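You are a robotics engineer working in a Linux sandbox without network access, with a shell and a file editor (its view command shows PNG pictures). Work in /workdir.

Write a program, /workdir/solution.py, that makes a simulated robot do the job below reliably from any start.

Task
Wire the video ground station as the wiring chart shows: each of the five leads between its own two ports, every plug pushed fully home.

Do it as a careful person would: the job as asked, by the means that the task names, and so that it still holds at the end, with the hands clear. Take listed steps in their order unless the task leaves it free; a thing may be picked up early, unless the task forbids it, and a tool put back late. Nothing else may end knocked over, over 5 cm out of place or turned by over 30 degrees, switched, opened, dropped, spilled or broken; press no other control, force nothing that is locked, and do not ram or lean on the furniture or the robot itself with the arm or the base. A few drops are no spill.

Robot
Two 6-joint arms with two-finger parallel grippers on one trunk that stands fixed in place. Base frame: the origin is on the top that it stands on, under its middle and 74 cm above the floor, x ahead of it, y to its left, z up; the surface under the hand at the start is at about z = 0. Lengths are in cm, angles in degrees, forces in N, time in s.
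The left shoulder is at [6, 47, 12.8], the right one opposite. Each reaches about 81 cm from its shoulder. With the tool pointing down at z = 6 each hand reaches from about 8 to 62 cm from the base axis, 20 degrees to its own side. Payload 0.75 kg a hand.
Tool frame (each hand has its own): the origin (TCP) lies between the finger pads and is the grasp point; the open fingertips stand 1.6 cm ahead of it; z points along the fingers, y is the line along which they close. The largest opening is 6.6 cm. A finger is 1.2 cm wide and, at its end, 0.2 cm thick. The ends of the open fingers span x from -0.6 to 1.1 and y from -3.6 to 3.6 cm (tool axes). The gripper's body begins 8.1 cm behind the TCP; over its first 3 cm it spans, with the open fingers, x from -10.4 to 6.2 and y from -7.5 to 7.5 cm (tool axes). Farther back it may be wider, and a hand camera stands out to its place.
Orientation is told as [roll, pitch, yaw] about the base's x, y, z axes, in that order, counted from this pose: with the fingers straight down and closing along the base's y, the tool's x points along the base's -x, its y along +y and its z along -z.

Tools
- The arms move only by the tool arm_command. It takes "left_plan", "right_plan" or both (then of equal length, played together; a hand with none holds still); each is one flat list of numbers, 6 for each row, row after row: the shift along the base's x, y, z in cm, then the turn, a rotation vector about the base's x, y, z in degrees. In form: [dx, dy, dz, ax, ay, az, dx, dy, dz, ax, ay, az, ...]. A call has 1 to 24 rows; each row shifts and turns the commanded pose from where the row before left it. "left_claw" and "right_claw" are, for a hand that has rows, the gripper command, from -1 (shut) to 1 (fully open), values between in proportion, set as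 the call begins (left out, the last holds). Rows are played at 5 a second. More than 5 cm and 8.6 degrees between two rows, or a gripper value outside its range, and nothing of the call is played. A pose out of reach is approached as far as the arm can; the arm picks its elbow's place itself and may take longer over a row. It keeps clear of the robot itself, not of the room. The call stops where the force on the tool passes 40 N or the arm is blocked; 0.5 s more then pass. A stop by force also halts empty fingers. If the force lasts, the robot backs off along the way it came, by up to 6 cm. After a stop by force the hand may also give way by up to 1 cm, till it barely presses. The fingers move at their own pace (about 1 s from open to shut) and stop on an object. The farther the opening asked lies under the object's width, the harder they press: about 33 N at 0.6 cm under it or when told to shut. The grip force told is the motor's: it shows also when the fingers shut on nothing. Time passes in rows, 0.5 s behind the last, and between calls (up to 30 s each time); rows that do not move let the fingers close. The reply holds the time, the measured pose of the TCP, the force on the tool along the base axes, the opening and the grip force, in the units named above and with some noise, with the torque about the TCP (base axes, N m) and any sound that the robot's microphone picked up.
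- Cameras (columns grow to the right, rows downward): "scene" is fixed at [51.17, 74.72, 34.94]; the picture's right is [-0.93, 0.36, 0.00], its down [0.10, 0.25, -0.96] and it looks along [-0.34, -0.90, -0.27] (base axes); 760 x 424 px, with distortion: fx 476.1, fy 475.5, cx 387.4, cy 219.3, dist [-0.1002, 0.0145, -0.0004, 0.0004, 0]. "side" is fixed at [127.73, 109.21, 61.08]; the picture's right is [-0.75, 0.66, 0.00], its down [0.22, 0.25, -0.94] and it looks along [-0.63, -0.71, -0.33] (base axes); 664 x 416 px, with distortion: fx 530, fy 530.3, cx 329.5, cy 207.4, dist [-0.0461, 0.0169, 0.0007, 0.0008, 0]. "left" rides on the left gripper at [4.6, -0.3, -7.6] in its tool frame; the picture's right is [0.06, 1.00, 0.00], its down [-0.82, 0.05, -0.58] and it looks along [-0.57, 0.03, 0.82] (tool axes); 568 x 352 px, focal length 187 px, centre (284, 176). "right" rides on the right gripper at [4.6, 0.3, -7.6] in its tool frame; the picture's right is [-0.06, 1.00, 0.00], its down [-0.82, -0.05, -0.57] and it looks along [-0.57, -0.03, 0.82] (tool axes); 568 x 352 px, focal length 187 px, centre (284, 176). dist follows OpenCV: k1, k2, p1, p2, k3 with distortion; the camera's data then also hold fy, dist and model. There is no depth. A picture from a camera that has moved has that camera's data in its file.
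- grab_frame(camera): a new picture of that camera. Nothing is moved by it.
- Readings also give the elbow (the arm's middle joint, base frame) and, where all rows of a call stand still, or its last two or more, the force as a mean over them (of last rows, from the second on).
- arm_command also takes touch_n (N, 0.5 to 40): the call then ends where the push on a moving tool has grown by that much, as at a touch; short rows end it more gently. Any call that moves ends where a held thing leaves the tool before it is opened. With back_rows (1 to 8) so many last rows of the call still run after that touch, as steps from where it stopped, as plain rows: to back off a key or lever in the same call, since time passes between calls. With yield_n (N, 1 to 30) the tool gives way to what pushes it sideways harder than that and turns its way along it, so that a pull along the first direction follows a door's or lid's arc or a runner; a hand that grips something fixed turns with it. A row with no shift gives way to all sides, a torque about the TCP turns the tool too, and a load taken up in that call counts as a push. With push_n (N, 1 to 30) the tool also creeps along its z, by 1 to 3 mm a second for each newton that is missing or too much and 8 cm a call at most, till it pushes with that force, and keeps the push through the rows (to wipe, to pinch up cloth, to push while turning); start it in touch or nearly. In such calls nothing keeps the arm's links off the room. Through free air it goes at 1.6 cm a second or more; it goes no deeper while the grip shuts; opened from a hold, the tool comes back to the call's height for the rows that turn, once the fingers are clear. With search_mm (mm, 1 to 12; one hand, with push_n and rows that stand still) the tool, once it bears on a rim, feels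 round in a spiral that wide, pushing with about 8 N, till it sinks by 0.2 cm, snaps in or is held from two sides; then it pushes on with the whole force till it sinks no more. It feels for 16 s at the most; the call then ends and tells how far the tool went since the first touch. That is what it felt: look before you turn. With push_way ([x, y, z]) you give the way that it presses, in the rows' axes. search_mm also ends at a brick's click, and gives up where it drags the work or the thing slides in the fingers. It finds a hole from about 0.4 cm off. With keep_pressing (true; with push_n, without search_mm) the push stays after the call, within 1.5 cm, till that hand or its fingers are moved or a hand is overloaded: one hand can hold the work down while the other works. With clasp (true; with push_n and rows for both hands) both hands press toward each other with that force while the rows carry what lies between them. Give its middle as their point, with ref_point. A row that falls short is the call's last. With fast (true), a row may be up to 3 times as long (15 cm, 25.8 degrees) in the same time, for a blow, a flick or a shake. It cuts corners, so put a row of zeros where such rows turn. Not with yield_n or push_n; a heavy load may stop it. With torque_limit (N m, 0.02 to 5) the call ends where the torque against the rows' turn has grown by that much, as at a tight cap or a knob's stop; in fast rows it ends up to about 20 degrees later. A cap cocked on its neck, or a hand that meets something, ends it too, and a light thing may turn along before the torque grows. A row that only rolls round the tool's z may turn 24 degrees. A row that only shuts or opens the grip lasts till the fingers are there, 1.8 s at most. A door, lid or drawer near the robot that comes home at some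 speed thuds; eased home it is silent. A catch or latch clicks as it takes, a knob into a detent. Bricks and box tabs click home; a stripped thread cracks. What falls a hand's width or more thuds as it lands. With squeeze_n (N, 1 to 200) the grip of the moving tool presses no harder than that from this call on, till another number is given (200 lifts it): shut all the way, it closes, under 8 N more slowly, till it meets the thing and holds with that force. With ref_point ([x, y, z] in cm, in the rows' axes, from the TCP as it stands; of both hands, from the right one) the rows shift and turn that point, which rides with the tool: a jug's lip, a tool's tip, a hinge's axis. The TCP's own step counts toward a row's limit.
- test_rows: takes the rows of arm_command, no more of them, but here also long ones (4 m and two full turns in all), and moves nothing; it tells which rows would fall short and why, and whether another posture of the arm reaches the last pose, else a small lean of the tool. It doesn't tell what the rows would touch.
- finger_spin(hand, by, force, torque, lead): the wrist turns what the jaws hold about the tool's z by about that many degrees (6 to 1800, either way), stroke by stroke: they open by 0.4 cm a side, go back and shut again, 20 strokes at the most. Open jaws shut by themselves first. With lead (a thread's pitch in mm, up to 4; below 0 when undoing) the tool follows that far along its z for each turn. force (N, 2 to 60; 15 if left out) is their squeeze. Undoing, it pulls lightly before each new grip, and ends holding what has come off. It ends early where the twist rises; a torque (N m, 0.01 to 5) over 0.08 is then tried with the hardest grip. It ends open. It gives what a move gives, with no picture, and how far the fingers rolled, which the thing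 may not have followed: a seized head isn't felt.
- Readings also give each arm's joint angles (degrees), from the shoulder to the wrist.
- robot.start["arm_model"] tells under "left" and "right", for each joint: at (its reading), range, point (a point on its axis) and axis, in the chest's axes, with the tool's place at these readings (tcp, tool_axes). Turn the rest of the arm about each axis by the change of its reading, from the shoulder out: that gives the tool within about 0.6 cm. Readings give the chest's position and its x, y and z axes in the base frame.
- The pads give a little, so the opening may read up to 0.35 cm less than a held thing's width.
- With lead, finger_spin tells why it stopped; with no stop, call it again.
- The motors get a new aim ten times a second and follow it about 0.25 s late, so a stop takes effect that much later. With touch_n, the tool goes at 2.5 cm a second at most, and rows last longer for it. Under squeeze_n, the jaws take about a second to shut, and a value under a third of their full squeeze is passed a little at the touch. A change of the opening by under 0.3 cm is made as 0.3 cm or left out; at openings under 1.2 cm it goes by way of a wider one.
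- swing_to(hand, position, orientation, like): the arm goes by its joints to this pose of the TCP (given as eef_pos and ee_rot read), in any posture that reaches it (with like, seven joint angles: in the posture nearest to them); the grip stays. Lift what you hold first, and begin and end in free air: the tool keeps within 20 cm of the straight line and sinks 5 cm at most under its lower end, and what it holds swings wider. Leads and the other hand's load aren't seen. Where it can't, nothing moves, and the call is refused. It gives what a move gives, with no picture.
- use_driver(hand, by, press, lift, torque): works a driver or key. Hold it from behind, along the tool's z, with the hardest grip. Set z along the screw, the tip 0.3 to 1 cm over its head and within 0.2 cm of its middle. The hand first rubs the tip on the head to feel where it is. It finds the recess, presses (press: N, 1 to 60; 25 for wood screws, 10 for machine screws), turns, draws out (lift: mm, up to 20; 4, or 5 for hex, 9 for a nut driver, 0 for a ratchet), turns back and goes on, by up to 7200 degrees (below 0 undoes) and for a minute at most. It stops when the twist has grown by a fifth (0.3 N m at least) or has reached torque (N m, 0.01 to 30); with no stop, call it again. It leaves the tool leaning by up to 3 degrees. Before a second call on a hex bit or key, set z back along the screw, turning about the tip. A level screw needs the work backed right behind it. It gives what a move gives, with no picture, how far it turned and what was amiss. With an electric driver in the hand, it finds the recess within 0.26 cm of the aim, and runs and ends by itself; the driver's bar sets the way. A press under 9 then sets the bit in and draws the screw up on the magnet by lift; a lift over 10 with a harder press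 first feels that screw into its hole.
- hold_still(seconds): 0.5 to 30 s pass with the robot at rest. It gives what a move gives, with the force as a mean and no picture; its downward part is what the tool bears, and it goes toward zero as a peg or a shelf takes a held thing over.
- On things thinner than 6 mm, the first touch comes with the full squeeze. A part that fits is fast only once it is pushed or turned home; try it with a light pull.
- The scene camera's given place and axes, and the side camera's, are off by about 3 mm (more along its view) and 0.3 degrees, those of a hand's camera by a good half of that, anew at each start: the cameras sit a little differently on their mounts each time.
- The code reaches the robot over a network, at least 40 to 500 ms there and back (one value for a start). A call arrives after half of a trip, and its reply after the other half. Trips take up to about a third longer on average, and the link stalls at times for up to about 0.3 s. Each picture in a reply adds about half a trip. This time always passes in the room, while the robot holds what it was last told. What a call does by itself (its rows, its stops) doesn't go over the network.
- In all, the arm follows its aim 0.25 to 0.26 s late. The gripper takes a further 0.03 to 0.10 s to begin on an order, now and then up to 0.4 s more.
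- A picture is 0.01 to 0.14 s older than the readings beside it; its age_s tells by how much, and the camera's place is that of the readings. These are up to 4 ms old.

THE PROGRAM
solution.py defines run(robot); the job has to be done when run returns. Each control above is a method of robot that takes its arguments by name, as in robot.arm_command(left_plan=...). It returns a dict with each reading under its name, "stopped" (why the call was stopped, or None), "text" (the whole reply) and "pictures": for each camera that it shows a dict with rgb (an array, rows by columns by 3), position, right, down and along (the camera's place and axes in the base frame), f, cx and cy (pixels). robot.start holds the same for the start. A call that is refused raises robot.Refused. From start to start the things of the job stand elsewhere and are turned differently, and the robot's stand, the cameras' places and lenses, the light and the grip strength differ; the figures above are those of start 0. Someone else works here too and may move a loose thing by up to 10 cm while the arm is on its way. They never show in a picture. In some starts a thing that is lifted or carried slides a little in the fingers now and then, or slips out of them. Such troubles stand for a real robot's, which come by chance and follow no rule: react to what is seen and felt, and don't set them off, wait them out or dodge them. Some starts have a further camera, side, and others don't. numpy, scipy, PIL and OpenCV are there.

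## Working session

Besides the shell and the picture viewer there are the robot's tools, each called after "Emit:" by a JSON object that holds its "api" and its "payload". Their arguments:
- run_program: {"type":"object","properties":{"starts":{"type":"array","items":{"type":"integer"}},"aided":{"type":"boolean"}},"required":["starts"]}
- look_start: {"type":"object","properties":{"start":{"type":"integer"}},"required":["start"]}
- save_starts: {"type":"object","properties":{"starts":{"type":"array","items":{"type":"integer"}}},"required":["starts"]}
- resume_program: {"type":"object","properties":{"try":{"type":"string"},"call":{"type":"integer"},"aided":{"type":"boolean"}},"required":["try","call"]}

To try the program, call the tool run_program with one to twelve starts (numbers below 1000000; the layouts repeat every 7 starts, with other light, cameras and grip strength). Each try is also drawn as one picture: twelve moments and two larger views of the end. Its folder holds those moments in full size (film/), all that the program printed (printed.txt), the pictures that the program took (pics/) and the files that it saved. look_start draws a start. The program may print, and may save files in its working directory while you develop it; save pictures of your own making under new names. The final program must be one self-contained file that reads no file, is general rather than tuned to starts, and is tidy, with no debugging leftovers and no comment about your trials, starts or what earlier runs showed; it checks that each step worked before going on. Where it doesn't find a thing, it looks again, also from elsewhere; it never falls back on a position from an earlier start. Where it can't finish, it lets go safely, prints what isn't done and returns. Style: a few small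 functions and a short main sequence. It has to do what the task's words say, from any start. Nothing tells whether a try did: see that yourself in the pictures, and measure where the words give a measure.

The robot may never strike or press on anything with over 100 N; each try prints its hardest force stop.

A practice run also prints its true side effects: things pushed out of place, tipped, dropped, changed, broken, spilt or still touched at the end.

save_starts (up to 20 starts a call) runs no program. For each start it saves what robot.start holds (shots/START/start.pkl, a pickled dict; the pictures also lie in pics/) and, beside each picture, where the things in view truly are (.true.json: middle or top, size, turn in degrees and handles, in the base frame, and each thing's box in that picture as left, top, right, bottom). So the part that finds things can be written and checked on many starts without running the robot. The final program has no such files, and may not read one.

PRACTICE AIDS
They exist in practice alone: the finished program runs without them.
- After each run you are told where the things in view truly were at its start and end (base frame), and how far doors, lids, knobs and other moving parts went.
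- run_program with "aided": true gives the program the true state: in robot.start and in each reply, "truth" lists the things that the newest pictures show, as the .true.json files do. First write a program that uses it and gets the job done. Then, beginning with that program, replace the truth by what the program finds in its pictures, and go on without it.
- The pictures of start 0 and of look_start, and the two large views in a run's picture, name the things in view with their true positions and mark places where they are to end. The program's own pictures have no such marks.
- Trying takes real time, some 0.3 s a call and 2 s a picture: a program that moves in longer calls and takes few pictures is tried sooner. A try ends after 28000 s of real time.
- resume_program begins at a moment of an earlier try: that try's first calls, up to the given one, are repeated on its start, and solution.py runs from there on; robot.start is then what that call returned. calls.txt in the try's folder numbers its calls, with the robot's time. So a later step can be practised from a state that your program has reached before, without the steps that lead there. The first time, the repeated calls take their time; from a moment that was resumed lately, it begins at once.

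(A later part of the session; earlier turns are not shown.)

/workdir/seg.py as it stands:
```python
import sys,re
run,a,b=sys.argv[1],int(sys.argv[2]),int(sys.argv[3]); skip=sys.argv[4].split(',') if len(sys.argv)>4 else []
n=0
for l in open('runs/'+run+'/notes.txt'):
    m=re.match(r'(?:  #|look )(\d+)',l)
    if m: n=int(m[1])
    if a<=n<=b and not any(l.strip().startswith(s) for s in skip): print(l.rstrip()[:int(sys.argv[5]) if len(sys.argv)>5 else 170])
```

View /workdir/v/a.png

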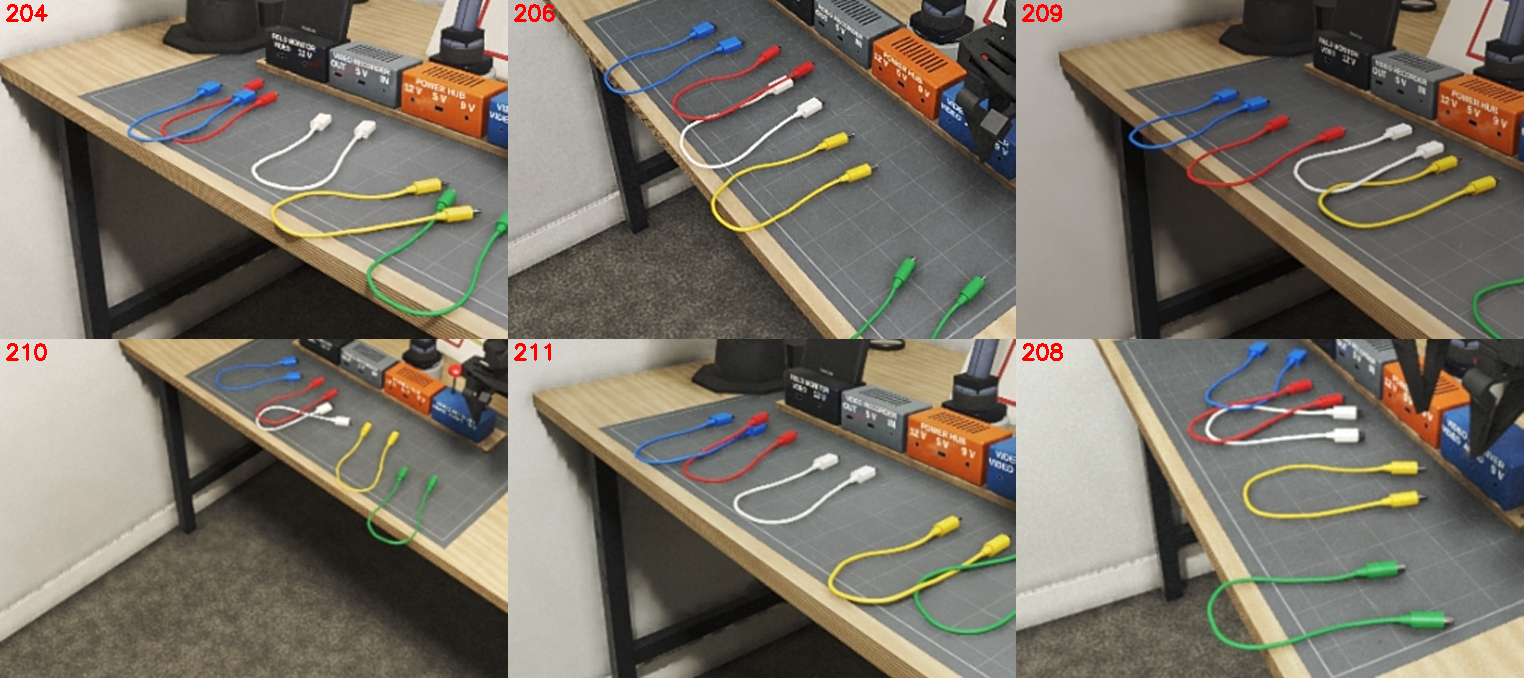

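```bash
cd /workdir && python seg.py 027_start209 290 1095 'cand,test,  #,#,miss,look,lean ,refit,bottom,find_tip,votes,panel,port' 135 | sed 's/TRUE//' | cut -c1-128 | grep -v "^HOLD.*swerve=0"; grep -n "pop\|thud" runs/027_start209/notes.txt | cut -c1-220
```

```text
JOB white recorder 5 V [16.89 -2.79  0.55] hd 180.6 pitch -0.1  d=[-0.03 -0.    0.05] yaw 181.0 pitch 0
held [16.93 -3.    0.55] hd 181.0 pitch -0.3  d=[ 0.   -0.    0.05] yaw 181.0 pitch 0
leaned [ 0.99 -0.08  0.02] [22.7  8.  -1.3] 20.00 True None
at_port recorder 5 V 1.00 [-0.    0.01  0.04] [13.99 -7.43  3.64] hd 180.2 pitch -1.2  d=[ 0.06 -0.04  0.04] yaw 180.0 pitch 0
JOB white hub 5 V [16.63  3.65  0.55] hd 179.7 pitch -0.0  d=[-0.1   0.04  0.05] yaw 180.0 pitch 0
held [16.67  3.68  0.55] hd 182.3 pitch -0.2  d=[-0.06 -0.03  0.05] yaw 182.0 pitch 0
leaned [ 0.94 -0.03  0.04] [18.9  1.  -0.6] 17.00 True None
at_port hub 5 V 1.00 [0.01 0.03 0.02] [13.97  5.65  3.62] hd 179.6 pitch -0.4  d=[-0.06 -0.06  0.02] yaw 180.0 pitch 0
JOB red hub 12 V [24.47 -7.01  0.66] hd 183.0 pitch 0.0  d=[-0.11 -0.02  0.06] yaw 183.0 pitch 0
PRINT red lead, hub 12 V: the plug is not where it was seen
at_port hub 12 V 0.03 [-0.13 -0.01 -0.  ] [14.11  1.48  3.6 ] hd 180.0 pitch 0.0  d=[-10.47   8.47   3.  ] yaw 183.0 pitch 0
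at_port hub 12 V 0.09 [-0.17 -0.06 -0.  ] [14.15  1.54  3.6 ] hd 179.6 pitch 0.0  d=[-10.42   8.53   3.  ] yaw 183.0 pitch 0
JOB red hub 12 V [24.47 -6.99  0.66] hd 2.6 pitch -0.0  d=[-0.11  0.    0.06] yaw 183.0 pitch 0
PRINT red lead, hub 12 V: the plug is not where it was seen
at_port hub 12 V 0.06 [-0.11 -0.01 -0.  ] [14.1   1.49  3.6 ] hd 179.9 pitch 0.0  d=[-10.48   8.48   3.  ] yaw 183.0 pitch 0
at_port hub 12 V 0.07 [-0.19  0.02 -0.  ] [14.17  1.45  3.6 ] hd 180.1 pitch 0.1  d=[-10.4    8.44   3.  ] yaw 183.0 pitch 0
JOB red monitor 12 V [ 28.17 -13.98   0.66] hd 195.9 pitch -0.0  d=[-0.11  0.01  0.06] yaw 196.0 pitch 0
held [ 28.37 -14.51   0.64] hd 196.4 pitch 0.2  d=[-0.01 -0.02  0.04] yaw 196.0 pitch 0
leaned [ 1.31 -0.07  0.08] [22.2  8.3 -2.6] 20.00 True None
at_port monitor 12 V 0.73 [0.08 0.03 0.02] [ 13.9  -18.66   3.62] hd 178.6 pitch 0.0  d=[-0.17 -0.07 -0.08] yaw 179.0 pitch 2
JOB red hub 12 V [23.48 -6.49  0.66] hd 145.1 pitch -0.0  d=[-0.1   0.   -0.04] yaw 144.0 pitch 0
held [23.24 -6.71  0.66] hd 143.0 pitch -0.2  d=[-0.03 -0.02 -0.04] yaw 143.0 pitch 0
leaned [ 1.08 -0.14 -0.04] [20.3 10.   1.3] 17.00 True None
at_port hub 12 V 0.75 [ 0.   -0.02  0.  ] [13.98  1.49  3.61] hd 180.4 pitch 0.2  d=[ 0.   -0.02  0.01] yaw 180.0 pitch 0
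JOB blue recorder OUT [ 26.93 -21.5    0.6 ] hd 186.5 pitch -0.0  d=[-0.1 -0.   0. ] yaw 187.0 pitch 0
held [ 27.12 -22.12   0.6 ] hd 188.4 pitch -0.1  d=[-0.   -0.02  0.  ] yaw 188.0 pitch 0
leaned [ 1.18 -0.05 -0.02] [22.3  6.3 -4.1] 21.00 True None
at_port recorder OUT 0.91 [0.05 0.04 0.02] [ 13.93 -11.86   3.62] hd 178.3 pitch 0.2  d=[-0.09  0.03 -0.08] yaw 178.0 pitch 2
JOB blue monitor VIDEO [ 27.55 -27.31   0.6 ] hd 238.3 pitch 0.1  d=[-0.1  -0.08  0.  ] yaw 239.0 pitch 0
HOLD right Hold(swerve=180, tilt=5) False
held [ 27.64 -27.34   0.6 ] hd 239.3 pitch 0.0  d=[-0.01 -0.    0.  ] yaw 239.0 pitch 0
PRINT blue lead, monitor VIDEO: the plug needs another hold
at_port monitor VIDEO 0.00 [0. 0. 0.] [ 13.99 -23.63   3.6 ] hd 180.0 pitch -0.0  d=[-7.34  1.07  3.  ] yaw 216.0 pitch 0
at_port monitor VIDEO 0.00 [0. 0. 0.] [ 13.99 -23.63   3.6 ] hd 180.0 pitch -0.0  d=[-7.34  1.07  3.  ] yaw 216.0 pitch 0
JOB blue monitor VIDEO [ 21.26 -24.78   0.6 ] hd 216.5 pitch 0.1  d=[-0.08 -0.05  0.  ] yaw 216.0 pitch 0
held [ 21.46 -25.06   0.6 ] hd 218.5 pitch -0.3  d=[ 0.03 -0.04  0.  ] yaw 218.0 pitch 0
leaned [0.05 0.21 0.03] [18.2  4.3 -0.8] 10.00 False None
leaned [-0.43  0.41 -0.07] [ 0.5  0.8 -2.3] -6 False None
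leaned [0.96 0.03 0.07] [20.   8.  -5.5] 17.00 True None
at_port monitor VIDEO 0.75 [0.01 0.02 0.04] [ 13.98 -23.65   3.64] hd 179.1 pitch -1.2  d=[-0.05 -0.06  0.04] yaw 179.0 pitch 0
JOB yellow recorder IN [18.24  7.14  0.66] hd 154.6 pitch 0.0  d=[-0.02  0.02  0.06] yaw 155.0 pitch 0
held [18.08  6.95  0.66] hd 152.0 pitch -0.1  d=[-0.07  0.04 -0.04] yaw 153.0 pitch -1
leaned [ 1.61 -0.19 -0.05] [19.4  9.6  0.7] 17.00 True None
at_port recorder IN 0.80 [ 0.03 -0.01  0.01] [13.96 -3.31  3.61] hd 180.6 pitch 0.1  d=[-0.02 -0.02  0.01] yaw 180.0 pitch 0
JOB yellow receiver VIDEO [19.61 13.36  0.66] hd 141.5 pitch 0.0  d=[-0.03 -0.02  0.06] yaw 142.0 pitch 0
held [19.8  13.56  0.65] hd 139.4 pitch 0.1  d=[-0.03 -0.02  0.05] yaw 140.0 pitch 0
leaned [ 1.45 -0.12 -0.03] [19.6 -2.8  0.7] 17.00 True None
at_port receiver VIDEO 0.89 [0.02 0.   0.  ] [13.97 14.77  3.6 ] hd 180.1 pitch -0.1  d=[-0.01 -0.04  0.  ] yaw 180.0 pitch 0
JOB green hub 9 V [19.81 28.82  0.66] hd 179.3 pitch 0.0  d=[-0.07  0.01  0.06] yaw 180.0 pitch 0
held [19.85 28.97  0.66] hd 180.0 pitch 0.1  d=[-0.03 -0.04  0.06] yaw 180.0 pitch 0
leaned [ 1.14 -0.04 -0.07] [17.3 -2.7 -3. ] 17.00 True None
at_port hub 9 V 0.72 [ 0.04  0.03 -0.01] [13.94  9.85  3.59] hd 179.9 pitch 0.6  d=[-0.04 -0.06 -0.01] yaw 180.0 pitch 1
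JOB green receiver 9 V [19.91 34.04  0.66] hd 122.5 pitch 0.0  d=[-0.07  0.03  0.06] yaw 122.0 pitch 0
HOLD left Hold(swerve=30, tilt=30) False
held [19.94 34.15  0.66] hd 150.7 pitch 0.1  d=[-0.04 -0.06 -0.04] yaw 151.0 pitch 0
PRINT green lead, receiver 9 V: the plug needs another hold
at_port receiver 9 V 0.00 [0. 0. 0.] [13.98 23.17  3.6 ] hd 180.0 pitch -0.0  d=[-7.5  -0.33  3.  ] yaw 141.0 pitch 0
at_port receiver 9 V 0.00 [0. 0. 0.] [13.98 23.17  3.6 ] hd 180.0 pitch -0.0  d=[-7.5  -0.33  3.  ] yaw 141.0 pitch 0
JOB green receiver 9 V [21.49 23.43  0.66] hd 140.9 pitch 0.0  d=[ 0.01 -0.08  0.06] yaw 141.0 pitch 0
held [21.47 23.57  0.65] hd 140.3 pitch 0.1  d=[-0.01 -0.03  0.05] yaw 141.0 pitch 0
leaned [ 1.03 -0.1  -0.03] [18.8 -3.6 -2.8] 17.00 True None
at_port receiver 9 V 0.99 [ 0.03 -0.    0.  ] [13.96 23.18  3.6 ] hd 179.9 pitch 0.5  d=[-0.02 -0.03  0.  ] yaw 180.0 pitch -1
at_port receiver 9 V 0.99 [ 0.04 -0.   -0.01] [13.94 23.17  3.59] hd 180.3 pitch 0.6  d=[-0.04 -0.03 -0.01] yaw 180.0 pitch -1
at_port receiver VIDEO 0.91 [0.01 0.01 0.  ] [13.97 14.76  3.6 ] hd 179.7 pitch -0.2  d=[-0.01 -0.04  0.  ] yaw 180.0 pitch 0
at_port hub 9 V 0.71 [ 0.06  0.02 -0.01] [13.93  9.86  3.59] hd 179.9 pitch 1.1  d=[-0.05 -0.05 -0.01] yaw 180.0 pitch 1
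at_port hub 5 V 0.69 [-0.31  0.18  0.01] [14.29  5.49  3.61] hd 177.1 pitch -0.2  d=[0.06 0.08 0.11] yaw 172.0 pitch -3
at_port hub 12 V 0.94 [0.01 0.   0.01] [13.97  1.47  3.61] hd 179.8 pitch 0.2  d=[-0.01 -0.04  0.01] yaw 180.0 pitch 0
at_port recorder IN 0.83 [ 0.03 -0.02  0.01] [13.95 -3.3   3.61] hd 180.6 pitch 0.2  d=[-0.02 -0.01  0.01] yaw 180.0 pitch 0
at_port recorder 5 V 0.15 [-0.87  0.02 -0.  ] [14.86 -7.44  3.6 ] hd 179.9 pitch -0.0  d=[-0.07  6.15  3.1 ] yaw 169.0 pitch 0
at_port recorder 5 V 0.11 [-0.8   0.01 -0.  ] [14.78 -7.44  3.6 ] hd 180.2 pitch -0.0  d=[-0.15  6.16  3.1 ] yaw 169.0 pitch 0
at_port recorder OUT 0.92 [-0.01  0.07  0.03] [ 13.99 -11.89   3.63] hd 177.5 pitch -0.2  d=[-0.04 -0.    0.03] yaw 178.0 pitch 
at_port monitor 12 V 0.74 [ 0.05 -0.01  0.02] [ 13.94 -18.62   3.62] hd 179.7 pitch -0.2  d=[-0.14 -0.03  0.02] yaw 180.0 pitch 
at_port monitor VIDEO 0.74 [0.01 0.02 0.05] [ 13.98 -23.65   3.65] hd 179.3 pitch -1.1  d=[-0.05 -0.05  0.05] yaw 179.0 pitch 0
JOB white hub 5 V [14.29  5.49  3.61] hd 177.1 pitch -0.2  d=[0.06 0.08 0.11] yaw 172.0 pitch -3
held [14.21  5.42  3.49] hd 172.6 pitch -3.9  d=[-0.02 -0.09 -0.01] yaw 173.0 pitch -3
leaned [ 0.86 -0.06 -0.25] [ 2.2 -4.5  2.5] 35.00 False stopped in row 2 (left hand): the arm was blocked; the commanded pose is
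leaned [-3.18 -0.85 -0.63] [-1.  1.  0.] -15 False None
PRINT white lead, hub 5 V: the plug has shifted in the fingers
at_port hub 5 V 0.03 [-0.32 -0.04 -0.  ] [14.31  5.72  3.6 ] hd 179.6 pitch 0.1  d=[-6.02 -1.79  2.9 ] yaw 155.0 pitch 3
at_port hub 5 V -0.01 [-0.35  0.01 -0.  ] [14.33  5.66  3.6 ] hd 179.7 pitch 0.1  d=[-6.   -1.85  2.9 ] yaw 155.0 pitch 3
JOB white hub 5 V [20.29  7.59  0.55] hd 155.7 pitch -0.0  d=[-0.04  0.06 -0.15] yaw 155.0 pitch 3
held [20.27  7.69  0.55] hd 153.7 pitch -0.0  d=[-0.17  0.06 -0.15] yaw 154.0 pitch 3
leaned [ 1.12 -0.06 -0.04] [16.   0.4 -3.3] 17.00 True None
at_port hub 5 V 1.00 [0.03 0.02 0.02] [13.95  5.65  3.62] hd 180.4 pitch -0.1  d=[-0.08 -0.05  0.02] yaw 180.0 pitch 1
JOB white recorder 5 V [ 15.16 -13.47   0.55] hd 181.8 pitch 0.0  d=[0.03 0.02 0.05] yaw 182.0 pitch 0
held [ 15.25 -13.42   0.55] hd 183.9 pitch -0.1  d=[-0.07 -0.02 -0.15] yaw 182.0 pitch -6
leaned [ 0.1   0.05 -0.01] [13.2  5.1 -2.5] 10.00 False None
leaned [-1.19  0.23 -0.03] [ 2.8  5.9 -1.2] -6 False None
leaned [0.08 0.   0.02] [12.6  3.8 -3.1] 10.00 False None
leaned [-0.42  0.02 -0.03] [ 3.2  5.3 -1.8] -3 False None
leaned [0.1  0.02 0.11] [13.5  4.1 -1.8] 10.00 False None
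leaned [-0.46  0.06  0.06] [ 3.7  7.  -2.2] -3 False None
leaned [ 1.07  0.01 -0.04] [21.8  7.7 -2.8] 20.00 True None
at_port recorder 5 V 1.00 [-0.09  0.04  0.04] [14.07 -7.47  3.64] hd 178.5 pitch -1.8  d=[0.05 0.02 0.14] yaw 178.0 pitch -2
at_port receiver 9 V 0.98 [ 0.02 -0.   -0.  ] [13.96 23.18  3.6 ] hd 180.1 pitch 0.2  d=[-0.02 -0.03 -0.  ] yaw 180.0 pitch -1
at_port receiver VIDEO 0.87 [0.02 0.01 0.  ] [13.96 14.76  3.6 ] hd 179.7 pitch 0.2  d=[-0.02 -0.05 -0.  ] yaw 180.0 pitch 0
at_port hub 9 V 0.71 [ 0.05  0.   -0.01] [13.93  9.87  3.58] hd 179.7 pitch 1.0  d=[-0.05 -0.04 -0.02] yaw 180.0 pitch 1
at_port hub 5 V 1.00 [0.02 0.01 0.01] [13.96  5.66  3.61] hd 180.4 pitch -0.2  d=[-0.07 -0.04  0.01] yaw 180.0 pitch 0
at_port hub 12 V 0.97 [ 0.03  0.01 -0.  ] [13.96  1.47  3.6 ] hd 179.8 pitch 0.4  d=[-0.02 -0.04 -0.  ] yaw 180.0 pitch 0
at_port recorder IN 0.85 [ 0.04 -0.01  0.01] [13.94 -3.32  3.62] hd 180.4 pitch 0.4  d=[-0.04 -0.03  0.01] yaw 180.0 pitch 0
at_port recorder 5 V 1.00 [-0.11  0.06  0.05] [14.09 -7.49  3.65] hd 178.6 pitch -1.7  d=[0.07 0.   0.15] yaw 178.0 pitch -2
at_port recorder OUT 0.00 [0. 0. 0.] [ 13.98 -11.83   3.6 ] hd 180.0 pitch -0.0  d=[-0.84 -9.13  2.3 ] yaw 140.0 pitch 30
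at_port recorder OUT 0.00 [0. 0. 0.] [ 13.98 -11.83   3.6 ] hd 180.0 pitch -0.0  d=[-0.84 -9.13  2.3 ] yaw 140.0 pitch 30
at_port monitor 12 V 0.75 [ 0.06 -0.01  0.01] [ 13.93 -18.62   3.62] hd 180.0 pitch -0.1  d=[-0.15 -0.02  0.02] yaw 180.0 pitch 
at_port monitor VIDEO 0.75 [-0.   -0.03  0.04] [ 13.99 -23.6    3.65] hd 180.8 pitch -1.5  d=[-0.04 -0.01  0.04] yaw 181.0 pitch
JOB blue recorder OUT [14.44 -3.62  0.6 ] hd 95.7 pitch 0.0  d=[-0.44 -0.98 -0.7 ] yaw 140.0 pitch 30
PRINT blue lead, recorder OUT: the plug is not where it was seen
at_port recorder OUT 0.00 [0. 0. 0.] [ 13.98 -11.83   3.6 ] hd 180.0 pitch -0.0  d=[-0.84 -9.13  2.3 ] yaw 140.0 pitch 30
at_port recorder OUT 0.00 [0. 0. 0.] [ 13.98 -11.83   3.6 ] hd 180.0 pitch -0.0  d=[-0.84 -9.13  2.3 ] yaw 140.0 pitch 30
692:  #492 t=595 r 9x [-0.    0.11  1.44  1.01 -0.38 -0.54] p=[15.55, 2.16, 5.46] r=[-4.6, -28.7, 177.1] F=[5.0, 10.4, -1.1] o=1.16 w=-116.7 ['heard: pop']
1353:  #906 t=1113 l 3x [ 0.85  0.19 -0.02 -0.1  -0.45  0.91] p=[18.81, 6.64, 3.92] r=[-3.9, -29.5, -178.2] F=[-1.0, 1.0, 0.0] o=1.68 w=-125.9 ['heard: pop']
1471:  #986 t=1203 r 2x [0. 0. 0. 0. 0. 0.] p=[16.23, -12.44, 2.19] r=[-4.2, -29.8, 179.3] F=[15.0, -3.9, 12.4] o=1.68 w=-136.6 ['heard: pop']
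```

```bash
cd /workdir && python seg.py 025_start28 155 205 'cand,test,miss,look,lean ,at_port' 150 | grep -v "r 1x \[ *-\?0\.[0-9]* *-\?0\.[0-9]* *-0.13" | cut -c1-140; grep -h -B1 "did not close" runs/02[3457]_start*/notes.txt | grep -o "o=[0-9.]*" | sort | uniq -c; grep -h "^held" runs/02[57]_start*/notes.txt | awk '{gsub(/[\[\]]/," "); if ($4>0.72 && $4<2) print}' | cut -c1-130
```

```text
  #156 t=216 r 2x [0. 0. 0. 0. 0. 0.] p=[26.12, -4.13, 7.5] r=[-5.3, -27.7, 177.0] F=[4.1, 3.8, -0.8] o=2.46 w=-127.3
  #157 t=217 r 3x [ 0.56  0.41 -0.73  1.45  8.73 -1.61] p=[26.58, -3.79, 7.63] r=[-7.6, -35.7, 176.2] F=[-5.1, -6.7, -0.2] o=2.46 w=-129.0
refit 0.92 [27.   -4.49  0.7 ] hd 178.5 pitch 2.0 TRUE d=[-0.1  -0.03  0.  ] yaw 178.0 pitch 2
  #159 t=218 r 2x [ 0.49  0.11 -2.24 -0.06  0.6   0.52] p=[26.87, -3.72, 5.39] r=[-7.0, -36.4, 176.6] F=[-5.3, -7.3, 1.4] o=2.46 w=-130.7
refit 0.91 [26.97 -4.48  0.65] hd 178.2 pitch 1.4 TRUE d=[-0.13 -0.02 -0.05] yaw 178.0 pitch 2
  #161 t=220 r 4x [ 0.13  0.11 -1.39  0.44 -0.42 -0.86] p=[27.26, -3.34, 4.45] r=[-8.6, -36.0, 176.5] F=[1.6, 0.4, 4.2] o=2.46 w=-131.7
  #163 t=222 r 1x [0.  0.  0.1 0.  0.  0. ] p=[27.36, -3.32, 4.34] r=[-9.4, -36.0, 176.7] F=[6.0, 6.9, 7.8] o=2.5 w=-132.3
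  #164 t=223 r 2x [0. 0. 0. 0. 0. 0.] p=[27.02, -3.19, 4.49] r=[-9.5, -36.1, 176.9] F=[5.1, 7.1, 9.0] o=1.68 w=-132.2
  #165 t=224 r 2x [-0.02 -0.42 -0.49 -1.7  -0.09  0.06] p=[26.98, -3.23, 4.47] r=[-9.2, -35.9, 176.8] F=[3.3, 6.9, 10.9] o=1.68 w=-132.1
  #172 t=230 r 1x [0.  0.  0.1 0.  0.  0. ] p=[26.86, -3.59, 4.4] r=[-9.8, -35.5, 177.6] F=[1.2, 5.8, 14.0] o=1.72 w=-133.3
bottom [-0.14  0.02  0.9   1.92 -0.42  0.56]
  #173 t=231 r 2x [0. 0. 0. 0. 0. 0.] p=[26.75, -3.66, 4.71] r=[-9.2, -35.8, 177.0] F=[-0.6, 2.4, 17.5] o=0.0 w=-132.5
  #174 t=232 r 2x [0. 0. 0. 0. 0. 0.] p=[27.42, -4.15, 4.38] r=[-8.8, -35.5, 176.5] F=[1.1, 2.8, 14.3] o=2.46 w=-132.9
  #175 t=234 r 5x [ 2.21 -0.16  3.92  0.    0.    0.  ] p=[29.26, -4.98, 6.59] r=[-6.0, -35.9, 175.0] F=[-5.2, -5.7, -0.3] o=2.42 w=-130.2
PRINT red lead, hub 12 V: the fingers did not close on the plug alone
  #176 t=237 r 11x [-13.71   6.95   3.09   1.02  -4.77   2.15] p=[15.66, 2.05, 8.56] r=[-6.3, -31.6, 177.6] F=[3.7, 7.7, -2.2] o=2.42 w=-116
  #178 t=239 r 4x [ 1.05 -1.09  2.77 -0.78  0.76 -0.34] p=[16.93, 0.87, 11.01] r=[-4.8, -32.4, 176.2] F=[1.0, 0.7, -3.4] o=2.42 w=-115.3
  #180 t=240 r 2x [0. 0. 0. 0. 0. 0.] p=[16.92, 0.89, 11.1] r=[-4.9, -32.3, 176.3] F=[2.8, 5.2, -1.1] o=6.59 w=-115.3
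  #181 t=242 r 6x [ 4.36 -0.12  2.62  0.53 -9.77  1.02] p=[21.03, 0.92, 13.85] r=[-6.1, -22.8, 178.3] F=[-0.6, -0.6, -2.5] o=6.59 w=-114.9
  #183 t=245 r 9x [  0.06 -14.45  -0.5   -0.38  -0.1    0.01] p=[21.37, -13.33, 14.27] r=[-6.6, -22.8, 178.3] F=[4.1, 5.2, 0.2] o=6.59 w=-12
  #185 t=248 r 10x [ 7.51 14.26 -1.13  0.22 -1.45 -1.67] p=[28.89, 0.58, 13.38] r=[-7.2, -20.6, 177.1] F=[-6.6, -8.9, -1.6] o=6.59 w=-118.8
JOB red hub 12 V [26.86 -4.03  0.66] hd 126.6 pitch 0.0 TRUE d=[-0.04 -0.07 -0.04] yaw 127.0 pitch 1
  #187 t=250 r 6x [ -2.73  -4.3   -5.16   0.25   6.62 -12.76] p=[25.98, -3.55, 7.51] r=[-5.4, -27.1, 163.6] F=[5.1, 7.0, -1.0] o=6.59 w=-116
refit 0.95 [26.87 -4.04  0.7 ] hd 127.4 pitch 2.2 TRUE d=[-0.03 -0.07 -0.  ] yaw 127.0 pitch 1
  #189 t=254 r 12x [  1.62 -31.67  15.95  -2.49 -19.48  12.25] p=[27.78, -34.78, 24.46] r=[-7.9, -7.9, 176.5] F=[4.5, 2.1, 2.0] o=6.59 w=-15
HOLD right Hold(swerve=0, tilt=30) True
  #193 t=256 r 2x [0. 0. 0. 0. 0. 0.] p=[27.75, -34.84, 24.44] r=[-7.7, -7.9, 176.7] F=[3.4, 2.1, 1.2] o=2.46 w=-154.6
  #194 t=260 r 18x [ -1.15  31.38 -17.57  11.36  27.14 -53.99] p=[26.21, -3.91, 6.99] r=[-2.8, -34.8, 119.9] F=[1.2, 0.1, 2.9] o=2.46 w=-92.
refit 0.86 [26.88 -4.02  0.69] hd 126.6 pitch 1.0 TRUE d=[-0.02 -0.06 -0.01] yaw 127.0 pitch 1
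  #196 t=261 r 2x [ 1.41  0.18 -1.75  0.05  4.45  0.39] p=[27.65, -4.14, 5.04] r=[2.2, -36.8, 116.9] F=[-4.5, -4.5, 0.0] o=2.46 w=-95.4
refit 0.94 [26.83 -3.94  0.62] hd 126.2 pitch 1.0 TRUE d=[-0.07  0.02 -0.08] yaw 127.0 pitch 1
  #198 t=263 r 3x [ 0.13  0.5  -0.94  1.01 -0.42  0.15] p=[27.82, -3.67, 4.06] r=[1.5, -37.5, 117.6] F=[-3.1, -3.5, 1.8] o=2.46 w=-97.8
      2 o=2.37
      1 o=2.38
      4 o=2.4
      1 o=2.41
      1 o=2.42
      2 o=2.43
      8 o=2.46
held   16.42 -23.9    1.09  hd 192.4 pitch 13.5 TRUE d=  0.09 -0.03 -0.    yaw 194.0 pitch 14
held   16.49 -23.86   0.97  hd 193.2 pitch 12.4 TRUE d=  0.05 -0.03 -0.02  yaw 194.0 pitch 13
held   16.75 -23.42   1.13  hd 192.7 pitch 12.9 TRUE d=  0.12 -0.05  0.04  yaw 197.0 pitch 15
held   16.54 -23.87   1.06  hd 191.6 pitch 12.9 TRUE d=  0.1  -0.02 -0.03  yaw 193.0 pitch 13
held  21.78  5.07  0.8   hd 128.7 pitch 6.9 TRUE d= -0.17  0.17 -0.09  yaw 307.0 pitch 5
held   17.66 -20.24   1.98  hd 198.6 pitch -6.8 TRUE d= -0.27 -0.1  -0.12  yaw 199.0 pitch -3
```

```bash
cd /workdir && md5sum solution.py old/final_a.py && cat build.sh && wc -l src/*.py old/final_a.py && ls
```

```text
54db4ec3742ecc05cbbedb6f1d667ab4  solution.py
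54db4ec3742ecc05cbbedb6f1d667ab4  old/final_a.py
#!/bin/bash
cd /workdir
if [ "$1" = final ]; then cat src/a_vision.py src/b_motion.py src/c_job.py | grep -v '#DBG$' > solution.py
else cat src/a_vision.py src/b_motion.py src/c_job.py src/dbg.py $2 > solution.py; fi
python -c "exec(open('solution.py').read())" && wc -l solution.py
  428 src/a_vision.py
  179 src/b_motion.py
  329 src/c_job.py
   52 src/dbg.py
   75 src/x1.py
   16 src/x2.py
   44 src/x3.py
  919 old/final_a.py
 2042 total
base0.py
build.sh
dev.py
jm.py
jm2.py
jm3.py
jm4.py
jm5.py
jumps.py
leans.py
leans2.py
leans3.py
loc.py
mkbench.py
mont.py
off.py
offs.py
old
ovl.py
pic.py
pics
pl.py
plt.py
plug.py
refb.py
refb2.py
refits.py
roll.py
runs
seg.py
shape.py
shape2.py
shots
snaps.py
solution.py
src
start0
stiff.py
stiff2.py
stiff3.py
t1.py
t10.py
t11.py
t12.py
t13.py
t14.py
t15.py
t16.py
t17.py
t18.py
t19.py
t2.py
t20.py
t21.py
t22.py
t3.py
t4.py
t5.py
t6.py
t7.py
t8.py
t9.py
v
views.pkl
```

```bash
cd /workdir && cat src/c_job.py
```

```text
# ---------------------------------------------------------------- finding things

Seat = namedtuple("Seat", "plug home")      # a plug that is seen in a port, and whether it is fully in


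def survey(hand):
    """Finds the ports as this hand's camera sees them, from farther back if need be."""
    for back in (0, 3, 6):
        try:
            hand.grid = None
            hand.look_from(leaning(180, 0, [26 + back, 14 * hand.sign, 13 + back / 2]))
            spots = [(20, 24, 9), (18, 18, 7), (20, 12, 9), (18, 6, 7), (20, 0, 9)]
            views = [hand.look_from(leaning(180, 25, [x + back, y * hand.sign, z])) for x, y, z in spots]
            hand.ports = find_ports(views)
            note("port", hand.ports["hub 5 V"].p - np.r_[hand.grid, 0])  #DBG
            return
        except Trouble as trouble:
            print(f"{hand.side} hand: {trouble}")
    raise Trouble("the station is not found")


def agree(hands):
    """Shifts the hands' frames to their mean, so that a place means the same to both."""
    middles = [hand.ports["hub 12 V"].p * [1, 1, 0] for hand in hands]
    for hand, middle in zip(hands, middles):
        shift = np.mean(middles, axis=0) - middle
        hand.grid = hand.grid + shift[:2]
        hand.offset = hand.usual = hand.offset + shift
        hand.ports = {name: port.shifted(shift) for name, port in hand.ports.items()}


def hand_for(hands, y):
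    """The hand on that side; in the middle, the one that is at work."""
    return max(hands, key=lambda hand: hand.sign * y - 6 * hand.parked)


def search(hands, lead, around, count):
    """Looks over the table, from around that y outward, till so many loose plugs of the lead are seen."""
    spots = [(x, y) for x in (9, 17, 24) for y in (-38, -26, -14, 0, 14, 26, 38) if x < 24 or y]
    found = []
    for done, (x, y) in enumerate(sorted(spots, key=lambda spot: spot[0] + abs(spot[1] - around))):
        hand = hand_for(hands, y)
        if hand.opening < 4:
            hand.grip(WIDEST)
        view = hand.look_from(leaning(180, 15, [hand.front + x, y, 12]))
        for plug in find_plugs(view, lead, hand.front):
            if all(np.linalg.norm(plug.p - other.p) > 2.5 for other in found):
                found.append(plug)
        if len(found) >= (count if done < 4 else 1):
            break
    return found[:count]


def close_look(hand, lead, near):
    """The pose of the plug that lies about there, seen from close above."""
    heading = 180 + np.clip(wrapped(bearing(near.R[:, 0]) - 180), -15, 15)
    x = max(near.p[0], hand.front + 4)
    y = hand.sign * max(hand.sign * near.p[1], 0.55 * (x - 28))     # where the arm is not stretched
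    view = hand.look_from(leaning(heading, 20, [x, y, 7]))
    plugs = [plug for plug in find_plugs(view, lead, hand.front) if np.linalg.norm(plug.p - near.p) < 3.5]
    if not plugs:
        raise Trouble("the plug is not where it was seen")
    return refit(view, lead, min(plugs, key=lambda plug: np.linalg.norm(plug.p - near.p)))


def at_port(hands, lead, name):
    """How the lead's plug sits in that port, or None if none shows there from two places."""
    hand = hand_for(hands, 2 * hands[0].ports[name].p[1])
    home = hand.ports[name] @ ahead(-BODY / 2)
    for above in ([1.5, 0, 4.5], [3, hand.sign, 6]):
        view = hand.look_from(leaning(180, 25, home.p + above))
        mask = tint(view, lead)
        fits = [fit_plug(view, mask, lead, home @ ahead(-out), (0.01, 0.03, 0.03, 0.5, 0.1, 0.04)) for out in (0, 0.6)]
        plug, match = best_of(fits)
        note("at_port", name, match, (home.inverse() @ plug).p, _desc(plug), _true(lead, plug))  #DBG
        if match > 0.35:
            return Seat(plug, (home.inverse() @ plug).p[0] > -0.2)
    return None


# ---------------------------------------------------------------- handling a plug

Grip = namedtuple("Grip", "plug fitted")    # in the tool's frame: the plug as taken, and its outline's free fit
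Hold = namedtuple("Hold", "swerve tilt")    # the hand's turn from the plug's heading, and its lean
HOLDS = [Hold(swerve, 30) for swerve in (0, 15, -15)]       # these serve for plugging in
MAKESHIFTS = [Hold(30, 30), Hold(-30, 30)] + [              # and these for laying it elsewhere
    Hold(swerve, tilt) for tilt in (5, 45, -25) for swerve in (0, 180, 30, -30, 150, 210)]


def straddling(lead, plug, hold):
    """The tool pose with the fingertips beside the plug, down to its underside."""
    tips = plug([0.1, 0, 0]) + (0.6 * np.sin(np.radians(abs(hold.tilt))) - lead.height / 2) * Z
    return leaning(bearing(plug.R[:, 0]) + hold.swerve, hold.tilt, tips) @ Pose(np.eye(3), -FINGERTIPS)


def choose_hold(hands, lead, plug, name):
    """The hand and hold to take the plug with, and whether they also bring it into the port."""
    y = hands[0].ports[name].p[1]
    near, far = sorted(hands, key=lambda hand: -hand.sign * (4 * y + plug.p[1]))
    holds = HOLDS if plug.R[0, 0] < 0.2 else []
    choices = [(hand, hold, hand.sign * y > -4.5 and hold in HOLDS)
               for hand in (near, far) for hold in holds + MAKESHIFTS]
    for hand, hold, direct in sorted(choices, key=lambda choice: not choice[2]):
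        pose = straddling(lead, plug, hold)
        twist = hand.wrist(heading_of(pose)) - hand.wrist(180 if hold.swerve < 90 else 0)   # what the cord would get
        if abs(twist) < 185 and hand.clears(pose) and hand.reaches(pose):
            return hand, hold, direct
    raise Trouble("the plug lies out of reach")


def way_out(hand, plug):
    """How far a plug on the mat lies under the room that plugs in the ports take up."""
    return max(hand.front + 6.5 - plug.p[0], 0) if plug.p[2] < 2 else 0


def pick(hand, lead, plug, hold):
    """Takes the plug and measures how it sits in the fingers."""
    hand.grip(lead.width + 1.1 + 0.03 * abs(wrapped(hold.swerve, 180)))
    above = straddling(lead, plug, hold).shifted([min(way_out(hand, plug), 3), 0, 3.5])
    plug = refit(hand.look_from(above), lead, plug)
    hand.move(straddling(lead, plug, hold).shifted(1.7 * Z), rest=1)
    plug = refit(hand.look(), lead, plug)
    goal = straddling(lead, plug, hold)
    hand.lower(goal.shifted(-0.3 * Z))
    if hand.pose.p[2] > goal.p[2] + 0.3:    # a finger stands on something that lies beside the plug
        hand.grip(lead.width + 0.3)
        hand.lower(goal.shifted(-0.3 * Z))
    note("bottom", step_between(goal, hand.pose))  #DBG
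    hand.grip(0)
    if not -0.3 < hand.opening - lead.width < 0.1:
        raise Trouble("the fingers did not close on the plug alone")
    view = hand.look()
    aside = (plug.inverse() @ hand.pose)(FINGERTIPS)[1]
    aligned = about(Z, wrapped(heading_of(hand.pose) - bearing(plug.R[:, 0]), 180)) @ plug.R
    plug = refit(view, lead, Pose(aligned, plug(aside * Y)), gripped=True)
    note("held", _desc(plug), _true(lead, plug))  #DBG
    fitted = fit_plug(view, tint(view, lead), lead, plug, LOOSE)[0]
    grip = Grip(hand.pose.inverse() @ plug, hand.pose.inverse() @ fitted)
    if way_out(hand, plug):
        hand.move(hand.pose.shifted([way_out(hand, plug), 0, 1]), pace=1)
    return grip


def holds_plug(hand, lead):
    return hand.opening > lead.width - 0.5


def find_tip(hand, lead, grip):
    """The pose of the plug's tip in the tool's frame: as it was taken, unless it is seen to have slid."""
    view = hand.look()
    if not holds_plug(hand, lead):
        raise Trouble("the plug slipped out")
    mask, length = tint(view, lead), ahead(BODY / 2 + lead.pin)
    slides = ((0, 0), (0.2, 0), (-0.2, 0), (0, 0.4), (0, -0.4))
    fits = [fit_plug(view, mask, lead, (hand.pose @ grip.fitted).nudged([0, a, 0, x, 0, 0]), LOOSE) for a, x in slides]
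    fitted, match = max(fits, key=lambda fit: fit[1] + 0.05 * (fit is fits[0]))
    taken = grip.plug @ length
    tip = hand.pose.inverse() @ fitted @ grip.fitted.inverse() @ taken
    slid = taken.inverse() @ tip
    note("find_tip", np.array([f[1] for f in fits]), slid.p, np.degrees(turn_of(slid.R)), _desc(hand.pose @ grip.plug), _true(lead, hand.pose @ grip.plug))  #DBG
    if match < 0.35 or np.linalg.norm(turn_of(slid.R)) > 0.16 or np.linalg.norm(slid.p) > 0.6:
        raise Trouble("the plug has shifted in the fingers")
    return tip if np.linalg.norm(slid.p) > 0.13 or np.linalg.norm(turn_of(slid.R)) > 0.05 else taken


def line_up(hand, tip, port):
    """Brings the tip before the port, always by the same slanting stroke, so that the joints' friction repeats."""
    goal = port @ ahead(-0.5) @ tip.inverse()
    if not hand.clears(goal.shifted(-1.5 * X)):
        raise Trouble("the plug has shifted in the fingers")
    for _ in range(6):
        miss = hand.pose(tip.p) - goal(tip.p)
        note("miss", miss, step_between(goal, hand.pose)[3:])  #DBG
        if np.abs(miss) @ [0.2, 1, 1] < 0.12:
            return
        end = goal.shifted(0.3 * miss.clip(-0.2, 0.2))
        hand.move(end.shifted([1.3, -hand.sign, -0.9]), end, pace=0.5, rest=1)


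def depth(hand, tip, port):
    return port.inverse()(hand.pose(tip.p))[0]


# Forces in N: into the port, away from the arm's shoulder, upward. The small parts offset the arm's drift under load.
RISING = [(push, 0.2 * push, -0.3 * push) for push in (0, 5, 10, 14, 17, 20)]
ROCKING = [(21, aside, up) for up in (-6, -11, -2) for aside in (18, 4)]
SHOVE = [(35, 7, -10)]
PULLING = [(-pull, 0, 0) for pull in (3, 6, 9, 12, 15)]


def lean_on(hand, tip, port, forces):
    """Bears on the plug with one force after the other, till it snaps in, has missed the port or is out."""
    start, joints = hand.pose, hand.joints
    aim, borne, reached = joints, np.zeros(3), depth(hand, tip, port)
    for force in np.multiply(forces, [1, hand.sign, 1]):
        step = (force[0] >= 0) * max(depth(hand, tip, port) - reached, 0.25 - reached, 0)
        row = np.r_[step * port.R[:, 0], 0, 0, 0]
        last, aim = aim, aim + hand.arm.turns(hand.joints, row, port.R @ (force - borne))
        borne, reached, gently = force, reached + step, force[0] < 30
        if gently:
            aim[0] = np.clip(aim[0], hand.joints[0] - STRAIN, hand.joints[0] + STRAIN)
        hand.follow([hand.arm.tool(last), hand.arm.tool(aim)], pace=0.6 if gently else 5, rest=1)
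        note("lean", (port.inverse() @ hand.pose @ tip).p, np.degrees(turn_of((port.inverse() @ hand.pose @ tip).R)), hand.force, force)  #DBG
        snapped, inside = "snap" in hand.heard, depth(hand, tip, port)
        missed = inside < np.interp(force[0], (5, 10, 20), (-0.4, 0.12, 0.22)) or (force[0] > 0 and inside > 2.5)
        if hand.stopped or snapped or missed:
            break
    note("leaned", (port.inverse() @ hand.pose @ tip).p, hand.force, force[0], snapped, hand.stopped)  #DBG
    if not hand.stopped:
        eased = joints + hand.arm.turns(joints, step_between(start, hand.pose), np.zeros(3))
        hand.follow([hand.arm.tool(aim), hand.arm.tool(eased)], pace=1.2, rest=1)
    return snapped


def insert(hand, lead, grip, port):
    """Carries the held plug to the port, unless it hangs there already, and pushes it in."""
    if np.linalg.norm(hand.pose(grip.plug(BODY / 2 * X)) - port.p) > 1.2:
        hand.move(*hand.over(port @ ahead(-3 - lead.pin - BODY / 2) @ grip.plug.inverse(), 7.5), pace=1.5, rest=1)
        if hand.stopped:
            raise Trouble("the plug did not get to the port")
    for higher in (0, 0, 0.1, -0.1):
        aim = port.shifted(higher * Z)
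        for _ in range(2):
            tip = find_tip(hand, lead, grip)
            if depth(hand, tip, port) < 0.1:
                line_up(hand, tip, aim)
        if lean_on(hand, tip, aim, RISING + ROCKING + SHOVE):
            return
        lean_on(hand, tip, aim, PULLING)
        inside = depth(hand, tip, port)
        if inside > 0.5:    # it is fast: let go and look
            return
        if inside > -0.2:
            hand.move(hand.pose.shifted((inside + 0.9) * X), pace=0.4)
    raise Trouble("the plug does not go in")


def set_down(hand, lead, grip, y):
    """Lays the held plug on the mat, pointing at the station."""
    pose = Pose(about(Z, 180), np.array([hand.front + 9, y, lead.height / 2])) @ grip.plug.inverse()
    hand.move(hand.pose.shifted([1.5, 0, 0.5]))
    hand.move(*hand.over(pose.shifted(2.5 * Z), 7), pace=1.5)
    hand.lower(pose)


def connect(hands, lead, plug, name):
    """Takes the plug and pushes it into that port, or else lays it down where it is easier to take."""
    if plug.p[2] < 2:
        plug = close_look(hand_for(hands, plug.p[1] + hands[0].ports[name].p[1]), lead, plug)
    hand, hold, direct = choose_hold(hands, lead, plug, name)
    port, grip = hand.ports[name], None
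    note("HOLD", hand.side, hold, direct)  #DBG
    try:
        grip = pick(hand, lead, plug, hold)
        if not direct:
            raise Trouble("the plug needs another hold")
        insert(hand, lead, grip, port)
    except Trouble:
        if grip and holds_plug(hand, lead):
            set_down(hand, lead, grip, hand.sign * np.clip(hand.sign * port.p[1], -2, 25))
        raise
    finally:
        hand.grip(lead.width + 1.1)
        hand.move(hand.pose.shifted(-4.5 * hand.pose.R[:, 2]), pace=1)


# ---------------------------------------------------------------- the job

def pair_up(plugs, ys, attempt):
    """The loose plug and the free port to do next: left to left, right to right, and away from the other plug."""
    if len(plugs) == 1:
        return plugs[0], min(ys, key=lambda name: abs(ys[name] - plugs[0].p[1]))
    plugs, names = sorted(plugs, key=lambda plug: plug.p[1]), sorted(ys, key=ys.get)
    first = max((0, 1), key=lambda k: abs(ys[names[k]] - plugs[1 - k].p[1]))
    first = (first + attempt // 2) % 2
    return plugs[first], names[first]


def wire(hands, colour, seats):
    """Plugs the lead into both of its ports; seats holds what was last seen at each port."""
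    lead = LEADS[colour]
    around = 1.3 * np.mean([hands[0].ports[name].p[1] for name in lead.ports])
    for attempt in range(8):
        short = [name for name in lead.ports if seats[name] and not seats[name].home]
        free = {name: hands[0].ports[name].p[1] for name in lead.ports if not seats[name]}
        if short:
            plug, name = seats[short[0]].plug, short[0]
        elif free and (plugs := search(hands, lead, around, len(free))):
            plug, name = pair_up(plugs, free, attempt)
            around = np.mean([plug.p[1] for plug in plugs])
        else:
            return
        note("JOB", colour, name, _desc(plug), _true(lead, plug))  #DBG
        try:
            connect(hands, lead, plug, name)
        except Trouble as trouble:
            print(f"{colour} lead, {name}: {trouble}")
        seats[name] = at_port(hands, lead, name)


def undone(seats):
    return [name for name, seat in seats.items() if not (seat and seat.home)]


def run(robot):
    hands = left, right = Hand(robot, "left"), Hand(robot, "right")
    left.partner, right.partner = right, left
    leads = {name: lead for name in reversed(PANEL) for lead in LEADS.values() if name in lead.ports}
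    seats = dict.fromkeys(leads)
    try:
        for hand in hands:
            hand.swing_clear()
        for hand in hands:
            survey(hand)
        agree(hands)
        for _ in range(3):
            for colour in LEADS:
                wire(hands, colour, seats)
            seats = {name: at_port(hands, lead, name) for name, lead in leads.items()}
            if not undone(seats):
                break
    except (Trouble, robot.Refused) as trouble:
        print(trouble)
    for hand in hands:
        with suppress(robot.Refused):
            hand.park()
    print("Not pushed home: " + ", ".join(undone(seats)) if undone(seats) else "All five leads are wired.")
```

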